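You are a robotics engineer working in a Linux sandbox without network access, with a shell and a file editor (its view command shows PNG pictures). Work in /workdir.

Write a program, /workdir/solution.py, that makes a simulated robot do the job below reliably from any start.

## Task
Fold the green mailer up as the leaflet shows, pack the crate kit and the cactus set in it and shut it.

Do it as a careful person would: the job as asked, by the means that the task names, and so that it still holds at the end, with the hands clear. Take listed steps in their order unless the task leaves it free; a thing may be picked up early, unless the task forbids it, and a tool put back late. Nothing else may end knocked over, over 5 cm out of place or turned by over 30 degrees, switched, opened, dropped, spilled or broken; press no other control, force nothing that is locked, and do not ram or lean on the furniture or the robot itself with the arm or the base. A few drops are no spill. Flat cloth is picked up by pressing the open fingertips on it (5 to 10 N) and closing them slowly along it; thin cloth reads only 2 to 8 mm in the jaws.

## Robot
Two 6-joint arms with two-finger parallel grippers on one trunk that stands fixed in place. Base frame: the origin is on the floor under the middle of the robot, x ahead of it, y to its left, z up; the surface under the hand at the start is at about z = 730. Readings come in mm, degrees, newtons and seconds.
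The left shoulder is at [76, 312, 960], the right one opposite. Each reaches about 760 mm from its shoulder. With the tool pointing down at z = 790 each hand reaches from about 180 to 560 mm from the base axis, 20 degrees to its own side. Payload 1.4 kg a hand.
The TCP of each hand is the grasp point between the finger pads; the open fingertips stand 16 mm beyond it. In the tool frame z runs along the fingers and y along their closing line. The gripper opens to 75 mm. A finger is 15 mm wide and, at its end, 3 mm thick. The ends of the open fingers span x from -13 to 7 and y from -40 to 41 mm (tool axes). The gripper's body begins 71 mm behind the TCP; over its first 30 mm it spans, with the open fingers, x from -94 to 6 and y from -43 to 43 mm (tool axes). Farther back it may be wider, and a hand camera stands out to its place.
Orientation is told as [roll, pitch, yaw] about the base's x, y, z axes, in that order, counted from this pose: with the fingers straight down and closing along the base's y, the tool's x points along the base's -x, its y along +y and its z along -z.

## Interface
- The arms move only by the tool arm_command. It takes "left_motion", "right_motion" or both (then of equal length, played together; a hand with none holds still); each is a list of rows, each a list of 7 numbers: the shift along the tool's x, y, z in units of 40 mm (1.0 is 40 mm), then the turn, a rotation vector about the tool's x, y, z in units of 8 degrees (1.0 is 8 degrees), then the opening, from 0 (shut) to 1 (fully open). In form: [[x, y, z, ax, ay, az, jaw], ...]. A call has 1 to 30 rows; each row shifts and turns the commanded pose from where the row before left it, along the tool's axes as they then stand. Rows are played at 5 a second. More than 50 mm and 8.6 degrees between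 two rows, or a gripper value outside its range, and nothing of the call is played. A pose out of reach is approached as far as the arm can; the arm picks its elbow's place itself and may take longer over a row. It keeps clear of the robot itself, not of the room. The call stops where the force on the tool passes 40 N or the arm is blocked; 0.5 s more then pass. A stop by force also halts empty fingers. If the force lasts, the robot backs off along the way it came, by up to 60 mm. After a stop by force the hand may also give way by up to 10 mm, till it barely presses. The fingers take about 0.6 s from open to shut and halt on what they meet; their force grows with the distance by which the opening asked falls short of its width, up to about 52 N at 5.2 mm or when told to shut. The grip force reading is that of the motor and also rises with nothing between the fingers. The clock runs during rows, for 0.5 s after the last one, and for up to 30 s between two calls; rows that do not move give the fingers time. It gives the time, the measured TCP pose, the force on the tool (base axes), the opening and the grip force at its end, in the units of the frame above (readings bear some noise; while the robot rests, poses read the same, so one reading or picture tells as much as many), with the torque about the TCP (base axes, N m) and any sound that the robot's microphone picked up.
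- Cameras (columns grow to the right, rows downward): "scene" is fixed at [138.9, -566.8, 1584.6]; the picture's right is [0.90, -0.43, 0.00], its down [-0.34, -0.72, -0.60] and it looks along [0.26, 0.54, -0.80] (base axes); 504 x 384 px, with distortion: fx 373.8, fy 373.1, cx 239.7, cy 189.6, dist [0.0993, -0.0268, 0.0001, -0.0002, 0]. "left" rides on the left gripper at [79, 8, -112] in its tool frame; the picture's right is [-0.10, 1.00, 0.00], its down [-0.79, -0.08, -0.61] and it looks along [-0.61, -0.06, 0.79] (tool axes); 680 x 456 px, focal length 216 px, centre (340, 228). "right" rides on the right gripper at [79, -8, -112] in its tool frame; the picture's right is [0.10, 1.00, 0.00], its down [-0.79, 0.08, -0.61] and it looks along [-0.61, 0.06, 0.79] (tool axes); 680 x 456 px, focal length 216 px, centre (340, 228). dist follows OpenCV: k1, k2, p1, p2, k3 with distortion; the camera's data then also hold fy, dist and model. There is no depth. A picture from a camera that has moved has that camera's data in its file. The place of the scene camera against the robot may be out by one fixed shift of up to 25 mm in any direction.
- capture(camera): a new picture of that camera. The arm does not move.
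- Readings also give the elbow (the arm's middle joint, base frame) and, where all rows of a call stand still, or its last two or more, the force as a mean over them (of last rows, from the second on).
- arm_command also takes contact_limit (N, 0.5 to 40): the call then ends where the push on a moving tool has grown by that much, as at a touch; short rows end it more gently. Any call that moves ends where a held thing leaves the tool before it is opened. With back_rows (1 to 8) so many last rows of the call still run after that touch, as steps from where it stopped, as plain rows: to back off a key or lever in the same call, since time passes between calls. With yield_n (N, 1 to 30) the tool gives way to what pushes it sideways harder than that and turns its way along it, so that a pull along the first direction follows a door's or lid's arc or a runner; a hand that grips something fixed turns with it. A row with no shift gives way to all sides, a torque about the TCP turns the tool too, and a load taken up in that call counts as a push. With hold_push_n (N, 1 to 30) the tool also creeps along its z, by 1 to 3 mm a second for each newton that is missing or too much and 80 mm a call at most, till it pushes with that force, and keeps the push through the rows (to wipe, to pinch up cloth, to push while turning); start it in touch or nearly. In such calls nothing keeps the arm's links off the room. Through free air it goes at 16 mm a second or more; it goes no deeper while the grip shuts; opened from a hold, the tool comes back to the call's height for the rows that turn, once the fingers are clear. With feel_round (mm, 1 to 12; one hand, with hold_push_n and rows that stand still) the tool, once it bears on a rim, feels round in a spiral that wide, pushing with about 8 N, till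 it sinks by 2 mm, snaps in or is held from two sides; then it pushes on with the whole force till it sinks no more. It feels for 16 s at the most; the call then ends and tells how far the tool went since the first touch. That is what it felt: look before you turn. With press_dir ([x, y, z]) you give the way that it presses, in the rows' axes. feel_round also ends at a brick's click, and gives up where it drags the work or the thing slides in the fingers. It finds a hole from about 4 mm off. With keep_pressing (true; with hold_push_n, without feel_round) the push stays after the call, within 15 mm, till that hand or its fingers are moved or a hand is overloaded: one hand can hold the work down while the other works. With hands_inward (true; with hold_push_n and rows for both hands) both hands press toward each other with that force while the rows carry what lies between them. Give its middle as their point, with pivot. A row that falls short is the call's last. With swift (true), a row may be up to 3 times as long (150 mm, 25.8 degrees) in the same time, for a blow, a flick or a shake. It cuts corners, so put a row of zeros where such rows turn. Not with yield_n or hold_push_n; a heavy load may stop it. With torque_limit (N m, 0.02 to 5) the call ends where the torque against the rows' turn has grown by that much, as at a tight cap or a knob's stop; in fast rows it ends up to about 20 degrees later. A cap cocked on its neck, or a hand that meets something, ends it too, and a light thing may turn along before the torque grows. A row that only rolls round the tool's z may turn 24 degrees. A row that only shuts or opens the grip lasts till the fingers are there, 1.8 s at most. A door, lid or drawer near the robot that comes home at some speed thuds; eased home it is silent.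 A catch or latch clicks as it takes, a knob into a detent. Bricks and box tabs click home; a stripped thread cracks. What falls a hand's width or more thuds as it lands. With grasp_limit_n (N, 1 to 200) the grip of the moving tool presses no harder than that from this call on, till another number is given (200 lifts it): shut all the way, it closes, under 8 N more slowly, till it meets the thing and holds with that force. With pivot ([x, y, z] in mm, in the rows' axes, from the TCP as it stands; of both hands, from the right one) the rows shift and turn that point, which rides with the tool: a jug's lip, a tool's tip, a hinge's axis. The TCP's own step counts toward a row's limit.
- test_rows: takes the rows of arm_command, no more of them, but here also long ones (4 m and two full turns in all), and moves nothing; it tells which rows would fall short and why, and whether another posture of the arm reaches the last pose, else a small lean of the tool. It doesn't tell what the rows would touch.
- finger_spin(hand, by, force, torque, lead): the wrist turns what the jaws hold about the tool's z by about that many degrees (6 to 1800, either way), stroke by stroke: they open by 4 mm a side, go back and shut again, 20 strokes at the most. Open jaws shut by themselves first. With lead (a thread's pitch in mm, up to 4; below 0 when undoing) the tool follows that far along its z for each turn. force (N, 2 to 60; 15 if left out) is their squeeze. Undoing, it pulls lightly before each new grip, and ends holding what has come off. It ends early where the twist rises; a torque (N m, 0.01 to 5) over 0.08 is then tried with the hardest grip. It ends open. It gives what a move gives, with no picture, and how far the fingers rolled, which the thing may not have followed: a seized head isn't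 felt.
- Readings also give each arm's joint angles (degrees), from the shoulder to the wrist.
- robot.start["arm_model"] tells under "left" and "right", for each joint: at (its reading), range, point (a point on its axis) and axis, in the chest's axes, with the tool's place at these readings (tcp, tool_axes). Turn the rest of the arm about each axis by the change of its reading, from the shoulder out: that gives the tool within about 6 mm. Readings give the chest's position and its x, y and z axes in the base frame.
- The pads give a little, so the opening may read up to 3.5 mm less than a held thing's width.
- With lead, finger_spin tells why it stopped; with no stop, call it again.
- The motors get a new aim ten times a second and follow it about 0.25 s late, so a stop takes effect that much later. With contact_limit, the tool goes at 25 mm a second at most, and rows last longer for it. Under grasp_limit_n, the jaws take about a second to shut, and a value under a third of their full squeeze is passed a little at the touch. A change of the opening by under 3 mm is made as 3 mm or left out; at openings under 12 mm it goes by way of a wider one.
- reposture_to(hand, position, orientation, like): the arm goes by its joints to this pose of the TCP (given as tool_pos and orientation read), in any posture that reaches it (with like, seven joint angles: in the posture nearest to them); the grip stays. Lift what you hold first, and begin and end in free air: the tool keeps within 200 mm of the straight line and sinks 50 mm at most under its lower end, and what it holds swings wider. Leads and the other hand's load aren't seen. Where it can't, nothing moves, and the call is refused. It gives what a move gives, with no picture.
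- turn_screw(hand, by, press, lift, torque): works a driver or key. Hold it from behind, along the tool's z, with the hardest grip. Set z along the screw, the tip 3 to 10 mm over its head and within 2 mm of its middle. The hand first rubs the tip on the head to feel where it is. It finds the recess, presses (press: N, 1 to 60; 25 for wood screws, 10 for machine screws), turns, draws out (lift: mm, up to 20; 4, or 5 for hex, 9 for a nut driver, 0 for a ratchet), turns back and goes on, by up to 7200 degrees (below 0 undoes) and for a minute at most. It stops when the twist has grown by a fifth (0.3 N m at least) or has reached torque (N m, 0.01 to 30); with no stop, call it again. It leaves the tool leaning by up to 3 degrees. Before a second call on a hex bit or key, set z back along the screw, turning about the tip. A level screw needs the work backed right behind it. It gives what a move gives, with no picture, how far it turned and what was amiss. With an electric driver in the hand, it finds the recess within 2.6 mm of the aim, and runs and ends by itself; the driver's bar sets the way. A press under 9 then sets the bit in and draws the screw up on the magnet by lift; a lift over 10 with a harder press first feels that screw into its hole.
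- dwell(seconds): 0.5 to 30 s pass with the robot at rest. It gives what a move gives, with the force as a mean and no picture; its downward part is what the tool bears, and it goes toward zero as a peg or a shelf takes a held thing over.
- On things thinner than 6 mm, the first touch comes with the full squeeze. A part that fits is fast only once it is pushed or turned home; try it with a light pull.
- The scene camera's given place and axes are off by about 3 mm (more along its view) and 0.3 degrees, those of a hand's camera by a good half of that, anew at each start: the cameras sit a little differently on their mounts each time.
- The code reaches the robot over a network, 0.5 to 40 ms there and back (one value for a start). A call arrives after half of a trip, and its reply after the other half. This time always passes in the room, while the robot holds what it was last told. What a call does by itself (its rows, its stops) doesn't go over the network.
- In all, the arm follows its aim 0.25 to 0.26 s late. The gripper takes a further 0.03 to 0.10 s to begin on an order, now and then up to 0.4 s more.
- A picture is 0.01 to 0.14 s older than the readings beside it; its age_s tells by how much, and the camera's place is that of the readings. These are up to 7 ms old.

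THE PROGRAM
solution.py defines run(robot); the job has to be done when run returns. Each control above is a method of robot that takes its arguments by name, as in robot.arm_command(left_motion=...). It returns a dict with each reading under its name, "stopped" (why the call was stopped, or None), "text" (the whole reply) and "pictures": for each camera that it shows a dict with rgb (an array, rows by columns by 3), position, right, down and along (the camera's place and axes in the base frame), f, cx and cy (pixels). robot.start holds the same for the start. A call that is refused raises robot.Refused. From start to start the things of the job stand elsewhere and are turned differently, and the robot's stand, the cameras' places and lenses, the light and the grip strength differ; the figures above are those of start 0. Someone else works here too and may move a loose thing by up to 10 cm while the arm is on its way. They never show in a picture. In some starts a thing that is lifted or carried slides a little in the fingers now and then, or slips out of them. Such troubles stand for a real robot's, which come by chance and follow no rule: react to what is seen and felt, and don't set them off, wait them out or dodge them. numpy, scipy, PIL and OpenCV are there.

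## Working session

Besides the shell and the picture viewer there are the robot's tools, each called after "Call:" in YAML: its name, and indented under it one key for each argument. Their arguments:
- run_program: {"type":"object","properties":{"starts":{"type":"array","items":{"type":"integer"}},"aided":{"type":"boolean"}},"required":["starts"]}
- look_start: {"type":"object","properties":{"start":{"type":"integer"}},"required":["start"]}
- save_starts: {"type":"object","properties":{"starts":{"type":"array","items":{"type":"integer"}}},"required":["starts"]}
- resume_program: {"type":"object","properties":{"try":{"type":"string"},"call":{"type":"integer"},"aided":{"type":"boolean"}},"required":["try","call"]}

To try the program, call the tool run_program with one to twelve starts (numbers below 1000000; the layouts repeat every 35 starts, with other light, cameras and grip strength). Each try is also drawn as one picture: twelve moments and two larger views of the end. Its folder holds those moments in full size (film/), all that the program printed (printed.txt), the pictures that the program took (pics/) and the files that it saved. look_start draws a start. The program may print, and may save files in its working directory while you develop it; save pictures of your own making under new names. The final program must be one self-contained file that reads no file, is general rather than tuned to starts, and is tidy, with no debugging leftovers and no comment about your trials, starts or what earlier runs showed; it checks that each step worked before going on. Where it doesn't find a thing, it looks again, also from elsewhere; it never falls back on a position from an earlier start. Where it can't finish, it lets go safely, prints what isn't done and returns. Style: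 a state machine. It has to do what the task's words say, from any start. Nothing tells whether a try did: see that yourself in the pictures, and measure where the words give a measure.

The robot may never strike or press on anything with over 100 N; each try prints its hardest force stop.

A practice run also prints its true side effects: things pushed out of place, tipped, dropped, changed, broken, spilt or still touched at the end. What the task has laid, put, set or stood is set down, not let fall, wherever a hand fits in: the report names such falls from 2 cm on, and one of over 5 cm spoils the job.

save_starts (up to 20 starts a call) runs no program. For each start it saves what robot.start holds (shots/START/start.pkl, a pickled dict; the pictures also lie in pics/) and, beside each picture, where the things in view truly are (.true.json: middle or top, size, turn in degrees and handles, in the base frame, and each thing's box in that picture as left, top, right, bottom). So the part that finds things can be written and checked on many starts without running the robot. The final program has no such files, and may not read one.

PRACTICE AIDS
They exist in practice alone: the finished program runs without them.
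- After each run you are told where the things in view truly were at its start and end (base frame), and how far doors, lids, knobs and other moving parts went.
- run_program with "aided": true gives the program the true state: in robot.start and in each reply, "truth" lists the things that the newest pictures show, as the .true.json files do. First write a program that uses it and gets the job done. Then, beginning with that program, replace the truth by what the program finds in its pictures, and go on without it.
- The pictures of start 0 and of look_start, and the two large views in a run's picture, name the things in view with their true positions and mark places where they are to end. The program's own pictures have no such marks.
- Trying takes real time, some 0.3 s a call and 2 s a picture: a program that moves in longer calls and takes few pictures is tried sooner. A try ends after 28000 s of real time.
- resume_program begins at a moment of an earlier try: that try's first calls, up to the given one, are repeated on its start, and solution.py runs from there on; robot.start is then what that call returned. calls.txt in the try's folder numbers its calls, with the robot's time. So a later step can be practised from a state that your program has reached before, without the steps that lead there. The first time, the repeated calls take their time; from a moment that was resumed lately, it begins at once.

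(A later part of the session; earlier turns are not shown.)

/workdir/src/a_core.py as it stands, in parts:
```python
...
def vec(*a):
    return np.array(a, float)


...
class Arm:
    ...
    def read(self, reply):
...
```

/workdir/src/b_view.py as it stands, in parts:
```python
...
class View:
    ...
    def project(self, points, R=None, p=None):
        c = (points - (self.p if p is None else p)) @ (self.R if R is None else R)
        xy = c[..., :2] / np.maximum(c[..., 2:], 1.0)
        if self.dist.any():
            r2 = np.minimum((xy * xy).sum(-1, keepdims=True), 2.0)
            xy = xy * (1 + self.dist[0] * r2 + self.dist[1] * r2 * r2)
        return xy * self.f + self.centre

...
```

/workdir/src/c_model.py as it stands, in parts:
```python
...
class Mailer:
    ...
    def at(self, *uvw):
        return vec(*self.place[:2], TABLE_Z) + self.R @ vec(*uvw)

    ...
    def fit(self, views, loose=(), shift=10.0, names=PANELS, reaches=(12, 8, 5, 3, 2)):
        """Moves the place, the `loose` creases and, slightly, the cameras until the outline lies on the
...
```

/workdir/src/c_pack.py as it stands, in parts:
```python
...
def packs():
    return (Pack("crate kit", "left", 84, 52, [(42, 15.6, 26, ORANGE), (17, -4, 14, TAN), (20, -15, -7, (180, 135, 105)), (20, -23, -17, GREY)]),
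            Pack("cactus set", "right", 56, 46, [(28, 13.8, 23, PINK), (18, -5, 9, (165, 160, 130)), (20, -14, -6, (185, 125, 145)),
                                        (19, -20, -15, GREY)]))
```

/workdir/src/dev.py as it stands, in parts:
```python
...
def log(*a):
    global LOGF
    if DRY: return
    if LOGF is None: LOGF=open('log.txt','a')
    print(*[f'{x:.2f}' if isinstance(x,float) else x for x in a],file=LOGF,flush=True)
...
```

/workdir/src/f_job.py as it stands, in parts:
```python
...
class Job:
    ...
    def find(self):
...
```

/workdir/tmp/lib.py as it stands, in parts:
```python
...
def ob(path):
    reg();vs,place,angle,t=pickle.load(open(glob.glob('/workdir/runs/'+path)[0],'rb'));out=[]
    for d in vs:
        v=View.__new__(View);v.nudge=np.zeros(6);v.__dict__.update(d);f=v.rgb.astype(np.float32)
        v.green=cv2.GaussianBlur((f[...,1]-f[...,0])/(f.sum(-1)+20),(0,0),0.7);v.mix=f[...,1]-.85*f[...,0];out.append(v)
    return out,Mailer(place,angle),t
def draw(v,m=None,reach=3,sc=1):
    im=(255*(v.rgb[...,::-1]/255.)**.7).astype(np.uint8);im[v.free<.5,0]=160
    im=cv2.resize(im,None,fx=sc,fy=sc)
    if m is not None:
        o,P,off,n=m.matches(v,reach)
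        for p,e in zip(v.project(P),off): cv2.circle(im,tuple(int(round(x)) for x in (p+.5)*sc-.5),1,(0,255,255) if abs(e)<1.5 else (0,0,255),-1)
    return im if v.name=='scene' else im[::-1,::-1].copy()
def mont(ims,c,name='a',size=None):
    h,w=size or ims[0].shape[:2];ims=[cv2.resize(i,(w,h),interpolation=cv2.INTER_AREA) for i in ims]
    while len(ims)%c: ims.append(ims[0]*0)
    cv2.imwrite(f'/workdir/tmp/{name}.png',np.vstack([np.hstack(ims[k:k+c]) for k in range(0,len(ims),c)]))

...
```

Call:
run_program:
  starts: [35,11,27]
  aided: true

```text
start 35: the program ran to its end; ended at 498 s after 202 calls; force stops 0; side effects: none; picture: runs/072_start35/film.png
truly, at the start (base frame, mm): green mailer middle [398.0, 28.0, 731.0], turned -102.0 degrees; crate kit middle [585.0, 206.0, 738.0], turned -118.0 degrees; green mailer inside top [402.0, 27.0, 733.0], turned -102.0 degrees; cactus set middle [526.0, -179.0, 738.0], turned -158.0 degrees; green mailer left inner wall middle [434.0, 200.0, 731.0], turned to -0.0 degrees (shut 90.0, open 0.0); green mailer left wall top middle [428.0, 169.0, 731.0], turned to -0.0 degrees (shut 90.0, open 0.0); green mailer left front ear middle [345.0, 142.0, 731.0], turned to -0.0 degrees (shut 90.0, open 0.0); green mailer left outer wall middle [421.0, 138.0, 731.0], turned to -0.0 degrees (shut 90.0, open 0.0); green mailer left back ear middle [493.0, 111.0, 731.0], turned to 0.0 degrees (shut 90.0, open 0.0); stair tread middle [271.0, -570.0, 772.0], turned -180.0 degrees; green mailer front wall middle [323.0, 43.0, 731.0], turned to 0.0 degrees (shut 90.0, open 0.0); stair tread middle [368.0, -570.0, 772.0], turned -180.0 degrees; green mailer back wall middle [474.0, 12.0, 731.0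], turned to -0.0 degrees (shut 90.0, open 0.0); green mailer left lid wing middle [567.0, 87.0, 731.0], turned to 0.0 degrees (shut 90.0, open 0.0); newel post middle [470.0, -542.0, 769.0], turned 180.0 degrees; glazed roof panel middle [118.0, -560.0, 738.0], turned 180.0 degrees
truly, at the end (base frame, mm): green mailer middle [399.0, -24.0, 731.0], turned -93.0 degrees; crate kit middle [585.0, 206.0, 738.0], turned -118.0 degrees; green mailer inside top [403.0, -24.0, 733.0], turned -93.0 degrees; cactus set middle [526.0, -179.0, 738.0], turned -158.0 degrees; stair tread middle [271.0, -570.0, 772.0], turned -180.0 degrees; stair tread middle [368.0, -570.0, 772.0], turned -180.0 degrees; glazed roof panel middle [118.0, -560.0, 738.0], turned 180.0 degrees; green mailer right inner wall middle [389.0, -200.0, 732.0], turned to 0.0 degrees (shut 90.0, open 0.0); newel post middle [470.0, -542.0, 769.0], turned 180.0 degrees; green mailer right wall top middle [390.0, -169.0, 732.0], turned to -0.0 degrees (shut 90.0, open 0.0); green mailer left inner wall middle [410.0, 152.0, 732.0], turned to -0.0 degrees (shut 90.0, open 0.0); green mailer right front ear middle [337.0, -122.0, 758.0], turned to -0.7 degrees (shut 90.0, open 0.0); stair tread middle [271.0, -662.0, 772.0], turned -180.0 degrees; stair tread middle [368.0, -662.0, 772.0], turned -180.0 degrees; green mailer left wall top middle [408.0, 120.0, 732.0], turned to 0.0 degrees (shut 90.0, open 0.0); green mailer right outer wall middle [392.0, -136.0, 732.0], turned to 0.4 degrees (shut 90.0, open 0.0)
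truly, parts that move: green mailer left inner wall turns from 90 (shut) to 0 (open) degrees: -0 at the start, -0 to -0 on the way, -0 at the end; green mailer left wall top turns from 90 (shut) to 0 (open) degrees: -0 at the start, -0 to 0.1 on the way, 0 at the end; green mailer left front ear turns from 90 (shut) to 0 (open) degrees: -0 at the start, -13.8 to 147.2 on the way, 87.7 at the end; green mailer left outer wall turns from 90 (shut) to 0 (open) degrees: -0 at the start, -0 to 2.6 on the way, 0 at the end; green mailer left back ear turns from 90 (shut) to 0 (open) degrees: 0 at the start, -4.6 to 172 on the way, 103.1 at the end; green mailer front wall turns from 90 (shut) to 0 (open) degrees: 0 at the start, 0 to 141.4 on the way, 74 at the end; green mailer back wall turns from 90 (shut) to 0 (open) degrees: -0 at the start, -0.4 to 137.8 on the way, 79.2 at the end; green mailer left lid wing turns from 90 (shut) to 0 (open) degrees: 0 at the start, -5.4 to 0 on the way, -1.1 at the end

start 11: the program ran to its end; ended at 28 s after 19 calls; force stops 0; side effects: mailer front is still touched; picture: runs/072_start11/film.png
truly, at the start (base frame, mm): green mailer middle [293.0, 33.0, 731.0], turned -122.0 degrees; crate kit middle [509.0, 171.0, 738.0], turned 69.0 degrees; green mailer inside top [297.0, 31.0, 733.0], turned -122.0 degrees; cactus set middle [426.0, -194.0, 738.0], turned 145.0 degrees; stair tread middle [318.0, -570.0, 772.0], turned -180.0 degrees; stair tread middle [221.0, -570.0, 772.0], turned -180.0 degrees; newel post middle [420.0, -542.0, 769.0], turned 180.0 degrees; pole sleeve middle [470.0, -542.0, 763.0], turned 180.0 degrees; stair tread middle [318.0, -662.0, 772.0], turned -180.0 degrees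; stair tread middle [221.0, -662.0, 772.0], turned -180.0 degrees; glazed roof panel middle [68.0, -560.0, 738.0], turned 180.0 degrees; tiled stair base middle [470.0, -675.0, 839.0], turned 180.0 degrees; green mailer left front ear middle [281.0, 158.0, 731.0], turned to -0.0 degrees (shut 90.0, open 0.0); green mailer left inner wall middle [385.0, 183.0, 731.0], turned to -0.0 degrees (shut 90.0, open 0.0); green mailer left wall top middle [369.0, 156.0, 731.0], turned to -0.0 degrees (shut 90.0, open 0.0); green mailer right inner wall middle [201.0, -118.0, 731.0], turned to -0.0 degrees (shut 90.0, open 0.0)
truly, at the end (base frame, mm): green mailer middle [293.0, 33.0, 732.0], turned -122.0 degrees; crate kit middle [509.0, 171.0, 738.0], turned 69.0 degrees; green mailer inside top [297.0, 31.0, 733.0], turned -122.0 degrees; cactus set middle [426.0, -194.0, 738.0], turned 145.0 degrees; green mailer left front ear middle [281.0, 158.0, 732.0], turned to 0.0 degrees (shut 90.0, open 0.0); green mailer front wall middle [228.0, 73.0, 731.0], turned to 0.0 degrees (shut 90.0, open 0.0); green mailer left outer wall middle [352.0, 129.0, 732.0], turned to 0.0 degrees (shut 90.0, open 0.0); green mailer left wall top middle [369.0, 156.0, 732.0], turned to -0.0 degrees (shut 90.0, open 0.0); green mailer left inner wall middle [385.0, 183.0, 732.0], turned to -0.0 degrees (shut 90.0, open 0.0); green mailer left back ear middle [411.0, 79.0, 732.0], turned to 0.0 degrees (shut 90.0, open 0.0); green mailer back wall middle [360.0, -8.0, 732.0], turned to -0.0 degrees (shut 90.0, open 0.0); green mailer right front ear middle [176.0, -14.0, 732.0], turned to 0.0 degrees (shut 90.0, open 0.0); green mailer right outer wall middle [234.0, -63.0, 732.0], turned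 to 0.0 degrees (shut 90.0, open 0.0); green mailer right back ear middle [305.0, -93.0, 732.0], turned to -0.0 degrees (shut 90.0, open 0.0); green mailer right wall top middle [218.0, -91.0, 732.0], turned to -0.0 degrees (shut 90.0, open 0.0); green mailer left lid wing middle [473.0, 32.0, 732.0], turned to 0.0 degrees (shut 90.0, open 0.0)
truly, parts that move: green mailer left front ear turns from 90 (shut) to 0 (open) degrees: -0 at the start, -0 to -0 on the way, 0 at the end; green mailer left inner wall turns from 90 (shut) to 0 (open) degrees: -0 at the start, -0 to -0 on the way, -0 at the end; green mailer left wall top turns from 90 (shut) to 0 (open) degrees: -0 at the start, -0 to -0 on the way, -0 at the end; green mailer right inner wall turns from 90 (shut) to 0 (open) degrees: -0 at the start, -0 to -0 on the way, -0 at the end; green mailer left outer wall turns from 90 (shut) to 0 (open) degrees: -0 at the start, -0 to -0 on the way, 0 at the end; green mailer right lid wing turns from 90 (shut) to 0 (open) degrees: 0 at the start, 0 to 0 on the way, 0 at the end; green mailer front wall turns from 90 (shut) to 0 (open) degrees: 0 at the start, 0 to 0 on the way, 0 at the end; green mailer left back ear turns from 90 (shut) to 0 (open) degrees: 0 at the start, 0 to 0 on the way, 0 at the end

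start 27: the program ran to its end; ended at 23 s after 16 calls; force stops 0; side effects: none; picture: runs/072_start27/film.png
truly, at the start (base frame, mm): green mailer middle [484.0, -73.0, 731.0], turned -99.0 degrees; crate kit middle [679.0, 102.0, 738.0], turned -72.0 degrees; green mailer inside top [488.0, -74.0, 733.0], turned -99.0 degrees; cactus set middle [666.0, -272.0, 738.0], turned 115.0 degrees; green mailer left front ear middle [425.0, 39.0, 731.0], turned to -0.0 degrees (shut 90.0, open 0.0); glazed roof panel middle [218.0, -660.0, 738.0], turned 180.0 degrees; stair tread middle [371.0, -670.0, 772.0], turned -180.0 degrees; green mailer left wall top middle [507.0, 70.0, 731.0], turned to -0.0 degrees (shut 90.0, open 0.0); green mailer left inner wall middle [512.0, 101.0, 731.0], turned to -0.0 degrees (shut 90.0, open 0.0); green mailer front wall middle [408.0, -61.0, 731.0], turned to 0.0 degrees (shut 90.0, open 0.0); green mailer left outer wall middle [502.0, 38.0, 731.0], turned to -0.0 degrees (shut 90.0, open 0.0); stair tread middle [468.0, -670.0, 772.0], turned -180.0 degrees; green mailer left back ear middle [575.0, 14.0, 731.0], turned to 0.0 degrees (shut 90.0, open 0.0); stair tread middle [371.0, -762.0, 772.0], turned -180.0 degrees; green mailer right front ear middle [393.0, -161.0, 731.0], turned to -0.0 degrees (shut 90.0, open 0.0); green mailer right inner wall middle [456.0, -247.0, 731.0], turned to -0.0 degrees (shut 90.0, open 0.0)
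truly, at the end (base frame, mm): green mailer middle [484.0, -73.0, 731.0], turned -99.0 degrees; crate kit middle [679.0, 102.0, 738.0], turned -72.0 degrees; green mailer inside top [488.0, -74.0, 733.0], turned -99.0 degrees; cactus set middle [666.0, -272.0, 738.0], turned 115.0 degrees; green mailer left outer wall middle [502.0, 38.0, 731.0], turned to -0.0 degrees (shut 90.0, open 0.0); green mailer left wall top middle [507.0, 70.0, 731.0], turned to -0.0 degrees (shut 90.0, open 0.0); green mailer left inner wall middle [512.0, 101.0, 731.0], turned to -0.0 degrees (shut 90.0, open 0.0); green mailer left back ear middle [575.0, 14.0, 731.0], turned to 0.0 degrees (shut 90.0, open 0.0); green mailer left front ear middle [425.0, 39.0, 731.0], turned to -0.0 degrees (shut 90.0, open 0.0); green mailer back wall middle [561.0, -86.0, 731.0], turned to -0.0 degrees (shut 90.0, open 0.0); green mailer front wall middle [408.0, -61.0, 731.0], turned to 0.0 degrees (shut 90.0, open 0.0); green mailer left lid wing middle [650.0, -6.0, 731.0], turned to 0.0 degrees (shut 90.0, open 0.0); green mailer lid middle [635.0, -98.0, 731.0], turned to -0.0 degrees (shut 90.0, open 0.0); green mailer right back ear middle [543.0, -185.0, 731.0], turned to 0.0 degrees (shut 90.0, open 0.0); green mailer right outer wall middle [466.0, -184.0, 731.0], turned to -0.0 degrees (shut 90.0, open 0.0); green mailer right front ear middle [393.0, -161.0, 731.0], turned to -0.0 degrees (shut 90.0, open 0.0)
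truly, parts that move: green mailer left front ear turns from 90 (shut) to 0 (open) degrees: -0 at the start, -0 to -0 on the way, -0 at the end; green mailer left wall top turns from 90 (shut) to 0 (open) degrees: -0 at the start, -0 to -0 on the way, -0 at the end; green mailer left inner wall turns from 90 (shut) to 0 (open) degrees: -0 at the start, -0 to -0 on the way, -0 at the end; green mailer front wall turns from 90 (shut) to 0 (open) degrees: 0 at the start, 0 to 0 on the way, 0 at the end; green mailer left outer wall turns from 90 (shut) to 0 (open) degrees: -0 at the start, -0 to -0 on the way, -0 at the end; green mailer left back ear turns from 90 (shut) to 0 (open) degrees: 0 at the start, 0 to 0 on the way, 0 at the end; green mailer right front ear turns from 90 (shut) to 0 (open) degrees: -0 at the start, -0 to -0 on the way, -0 at the end; green mailer right inner wall turns from 90 (shut) to 0 (open) degrees: -0 at the start, -0 to -0 on the way, -0 at the end
```

```bash
cd /workdir; cat > t.sh <<'E'
#!/bin/bash
# t.sh FIRST [N]: tails of the logs from run FIRST on
cd /workdir; for d in runs/*; do n=$(basename $d | cut -d_ -f1); if [ $((10#$n)) -ge $1 ]; then echo "== $d"; grep "^CK" $d/log.txt | tail -1;  grep -v "^CK" $d/log.txt | tail -${2:-6} | cut -c1-${3:-200}; fi; done
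E
chmod +x t.sh; ./t.sh 72
```

```text
== runs/072_start11
CK s0 find the blank call 0 t 0
   # 19 ["left hand out of reach, approached as far as the arm can: row 14 (row 14: the arm would meet the robot's body; short by 8.0 mm and 0.0 degrees)"]
EXC Trouble("a move was cut short: row 14 (row 14: the arm would meet the robot's body; short by 8.0 mm and 0.0 degrees)") ['work:action()', 'find:self.calibrate()', 'calibrate:hand.go(Way(spot + 30 *
== runs/072_start27
CK s0 find the blank call 0 t 0
EXC Trouble('the left hand cannot reach [487. -25. 760.]') ['find:self.calibrate()', 'calibrate:hand.go(Way(spot + 30 * EZ, R, joints=True), Way(s', 'plan:raise Trouble("the %s hand cannot reach %s" %
== runs/072_start35
CK s7 fold the left front ear call 154 t 389
176 seen l 0.74 [398.9 -13.7 -92.1] B~79 Lfe~1 Rbe~108 :: Lfe=88 |399,-24,-94
179 11 l:(112,-42,23) e(-2,12,4) F(-0,-1,1) g0 ::  |399,-24,-94
183 seen l 0.79 [398.6 -14.2 -92. ] B~79 Lfe~1 Rbe~108 ::  |399,-24,-94
195 144 l:(61,-35,15) e(5,-6,-4) F(1,2,-1) g0 :: Lfe=147 |399,-24,-93
199 seen l 0.77 [399.1 -13.2 -91.6] B~79 Lfe~1 Rbe~108 :: Lfe=88 |399,-24,-93
EXC Trouble('the left front ear does not stay in') ['work:action()', '<lambda>:states.append(("fold the " + name, lambda side=sid', 'fold_ear:raise Trouble("the %s does not stay in" % name)']
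```

```bash
cd /workdir && for d in runs/072*; do echo $d $(ls $d/pics/*.png | wc -l); ls -l --time-style=+%T $d | awk '{print $6,$7}' | grep -v "ob_" | sort | tr '\n' ' '; echo; done; tail -3 runs/072_start35/calls.txt | cut -c1-200; cat runs/072_start35/log.txt | cut -c1-170
```

```text
runs/072_start11 11
  00:00:00 calls.txt 00:00:00 film.png 20:50:22 printed.txt 20:50:22 solution.py 20:50:23 ck_s0.pkl 20:50:51 pics 20:50:59 log.txt 20:51:20 film 
runs/072_start27 11
  00:00:00 calls.txt 00:00:00 film.png 20:50:21 solution.py 20:50:22 ck_s0.pkl 20:50:22 printed.txt 20:50:52 log.txt 20:50:52 pics 20:50:59 film 
runs/072_start35 46
  00:00:00 calls.txt 00:00:00 film.png 20:50:21 solution.py 20:50:22 ck_s0.pkl 20:50:22 printed.txt 20:51:48 ck_s1.pkl 20:52:02 ck_s2.pkl 20:52:28 ck_s3.pkl 20:53:52 ck_s4.pkl 20:56:37 ck_s5.pkl 20:58:43 ck_s6.pkl 21:00:48 ck_s7.pkl 21:05:10 pics 21:05:24 log.txt 21:06:01 film 
200 491.6 s arm_command
201 495.6 s arm_command
202 498.5 s arm_command
CK s0 find the blank call 0 t 0
40 calibrated 14 0.58 [ 395.4   37.2 -100. ]
42 stayed [ 404.9   24.6 -102. ] [ 402.2   23.6 -101.9]
CK s1 clear the way call 42 t 65
44 pack crat [0.79, 0.73] [565.7 227.6  63.2] [585.0, 206.0, 738.0] -118.00
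47 pack cact [0.81, 0.35] [ 525.3 -169.5  203.5] [526.0, -179.0, 738.0] -158.00
CK s2 slide the blank into place call 48 t 79
51 moved 0.99 [407.5  27.9 -91.7]  ::  |410,19,-94
56 moved 1.00 [401.8   6.9 -91.8]  ::  |403,-2,-93
CK s3 fold the front wall call 56 t 101
59 seen r 0.89 [401.7   7.7 -91.4]  ::  |403,-2,-93
65 pinch 13.0 r:(62,-50,3) e(5,-5,-1) F(4,-6,24) g58 ::  |402,-2,-93
66 rolled r:(58,-39,2) e(-0,3,-7) F(3,-6,18) g56 :: F=41 |408,1,-94
69 seen r 0.86 [407.5  11.2 -91.9] F~19 :: F=19 |409,1,-94
71 at edge r:(62,-101,4) e(3,1,-1) F(2,-7,2) g74 l:(25,20,-2) e(0,-5,-6) F(0,1,23) g75 ::  |409,1,-94
73 held r:(63,-17,27) e(3,-9,7) F(2,-5,9) g74 l:(24,20,-2) e(0,-5,-6) F(-0,0,23) g75 :: F=141 Lfe=-14 Rfe=-14 |409,1,-94
79 seen lrs 0.93 [409.8  10.7 -91.9] F~82 :: Lfe=-1 Rfe=-1 |409,1,-94
CK s4 fold the back wall call 79 t 170
81 took l:(27,-53,27) e(1,-2,-2) F(0,-0,0) g2 :: F=82 |410,0,-94
89 up r:(85,53,106) e(13,6,-11) F(4,3,-1) g2 l:(17,-3,3) e(-3,-1,-3) F(-2,-3,18) g74 :: F=76 B=68 lid=18 Lw=-3 Rw=13 |388,-17,-91
93 lid l:(17,45,165) e(1,-1,-4) F(-0,1,1) g2 :: B=58 lid=14 tuck=-2 Lw=-1 Rw=7 |387,-2,-94 tilt 15
101 held l:(13,-69,82) e(-2,2,6) F(-1,0,3) g2 :: B=138 tuck=-0 Lbe=-5 Rw=4 |400,-20,-92
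107 seen lrs 0.90 [401.   -8.2 -89.9] F~74 B~79 lid~7 Rw~5 ::  |398,-19,-92
CK s5 fold the right back ear call 107 t 259
109 lid l:(27,47,137) e(2,-2,-6) F(1,4,3) g2 :: B=85 lid=6 Lbe=-1 |396,-19,-91
111 seen r 0.54 [404.8  -9.2 -90.1] B~88 Rbe~8 ::  |396,-19,-91
120 157 r:(51,29,15) e(-1,-0,-0) F(0,-2,2) g0 :: Rbe=172 |393,-18,-92
124 seen r 0.64 [400.1  -8.3 -90.1] B~87 Rbe~108 :: Rbe=103 |393,-18,-92
130 seen lrs 0.92 [395.5  -7.7 -89.7] F~74 B~82 ::  |393,-19,-91
CK s6 fold the left back ear call 130 t 327
132 lid r:(28,46,138) e(3,-4,-6) F(1,1,2) g2 ::  |392,-18,-92
134 seen l 0.51 [400.2  -7.3 -89.8] B~89 Lbe~8 Rbe~108 ::  |392,-18,-92
144 157 l:(48,33,19) e(-4,4,3) F(1,-2,1) g0 :: Lbe=172 |393,-19,-92
148 seen l 0.72 [393.7  -8.  -90.2] B~86 Lbe~103 Rbe~108 :: Lbe=103 |393,-19,-92
154 seen lrs 0.93 [395.   -8.7 -90.2] F~74 B~81 ::  |393,-19,-92
CK s7 fold the left front ear call 154 t 389
159 took r:(41,-55,28) e(1,0,-0) F(-1,1,0) g2 :: F=74 B=80 |397,-19,-92
162 seen l 0.57 [402.6 -12.4 -89.1] B~81 Lfe~-4 Rbe~108 ::  |396,-21,-92
172 144 l:(57,-34,15) e(0,-5,-3) F(-0,3,-1) g0 :: Lfe=146 |399,-25,-94
176 seen l 0.74 [398.9 -13.7 -92.1] B~79 Lfe~1 Rbe~108 :: Lfe=88 |399,-24,-94
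179 11 l:(112,-42,23) e(-2,12,4) F(-0,-1,1) g0 ::  |399,-24,-94
183 seen l 0.79 [398.6 -14.2 -92. ] B~79 Lfe~1 Rbe~108 ::  |399,-24,-94
195 144 l:(61,-35,15) e(5,-6,-4) F(1,2,-1) g0 :: Lfe=147 |399,-24,-93
199 seen l 0.77 [399.1 -13.2 -91.6] B~79 Lfe~1 Rbe~108 :: Lfe=88 |399,-24,-93
EXC Trouble('the left front ear does not stay in') ['work:action()', '<lambda>:states.append(("fold the " + name, lambda side=sid', 'fold_ear:raise Trouble("the %s does n
```

```bash
cd /workdir && ls runs/072_start35/ | grep ob_ | tr '\n' ' '; cat > tmp/v.py <<'E'
exec(open('/workdir/tmp/lib.py').read())
ims=[]
for p in sys.argv[1:]:
    vs,m,t=ob(p);m.angle.update(t);m.fit(vs,(),10)
    for v in vs:
        im=draw(v,m,3,2);uv=v.project(m.at(0,0,40))*2
        if v.name!='scene': uv=np.array(im.shape[1::-1])-uv
        k=int(2*v.f[0]*190/np.linalg.norm(v.p-m.at(0,0,40)));ims.append(cv2.getRectSubPix(im,(2*k,2*k),tuple(map(float,uv))))
mont(ims,min(3,len(ims)),size=(500,500))
E
python3 tmp/v.py 072_start35/ob_176.pkl 072_start35/ob_111.pkl
```

```text
ob_044.pkl ob_047.pkl ob_051.pkl ob_056.pkl ob_059.pkl ob_069.pkl ob_079.pkl ob_107.pkl ob_111.pkl ob_124.pkl ob_130.pkl ob_134.pkl ob_148.pkl ob_154.pkl ob_162.pkl ob_176.pkl ob_183.pkl ob_199.pkl 
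```

View /workdir/tmp/a.png

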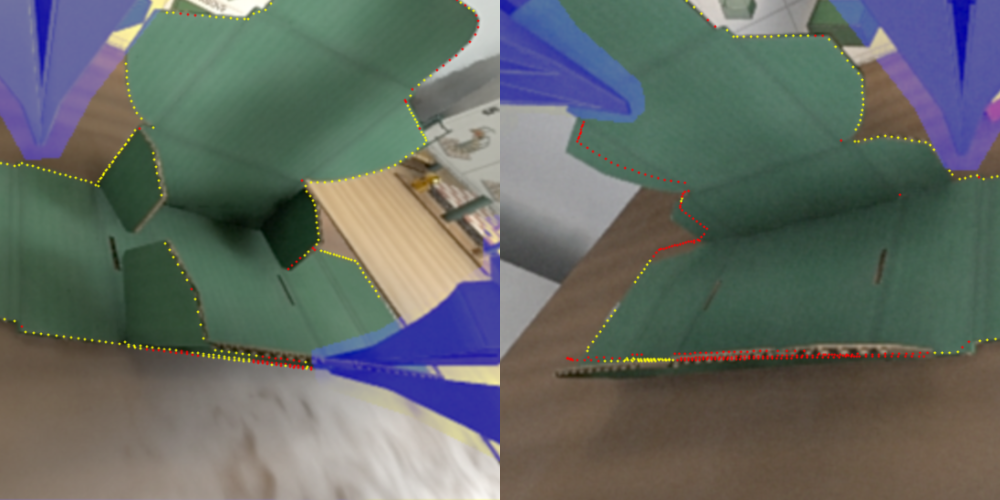

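```bash
cd /workdir && cat > tmp/pk.py <<'E'
exec(open('/workdir/tmp/lib.py').read())
ims=[]
for p in sys.argv[1:]:
    p,k,x,y=p.split(',');vs,m,t=ob(p);v=vs[0];pk=packs()[int(k)];c=vec(float(x),float(y),747)
    t0=time.time();f=pk.find(v,c,120);print(f,pk.place,np.round(pk.scores,2).tolist(),time.time()-t0)
    X,Y=np.meshgrid(c[0]-np.arange(-90,90,.5),c[1]-np.arange(-90,90,.5),indexing='ij');uv=v.project(np.stack([X,Y,0*X+747],-1)).astype(np.float32)
    im=cv2.remap(v.rgb[...,::-1].copy(),uv[...,0],uv[...,1],cv2.INTER_CUBIC)
    if f:
        P=np.array([pk.at(a*pk.half[0],b*pk.half[1]) for a,b in((1,1),(1,-1),(-1,-1),(-1,1))]);cv2.polylines(im,[np.int32((c[:2]-P[:,:2]+90)[:,::-1]*2)],False,(0,255,255),1)
    ims.append(im)
mont(ims,min(4,len(ims)))
E
python3 tmp/pk.py 072_start35/ob_044.pkl,0,585,216 072_start35/ob_047.pkl,1,526,-170
```

```text
True [574.8 222.3 243.2] [0.82, 0.66, 0.62, 0.59] 0.32363319396972656
True [ 525.2 -169.5  203.5] [0.81, 0.41, 0.39, 0.34] 0.3262617588043213
```

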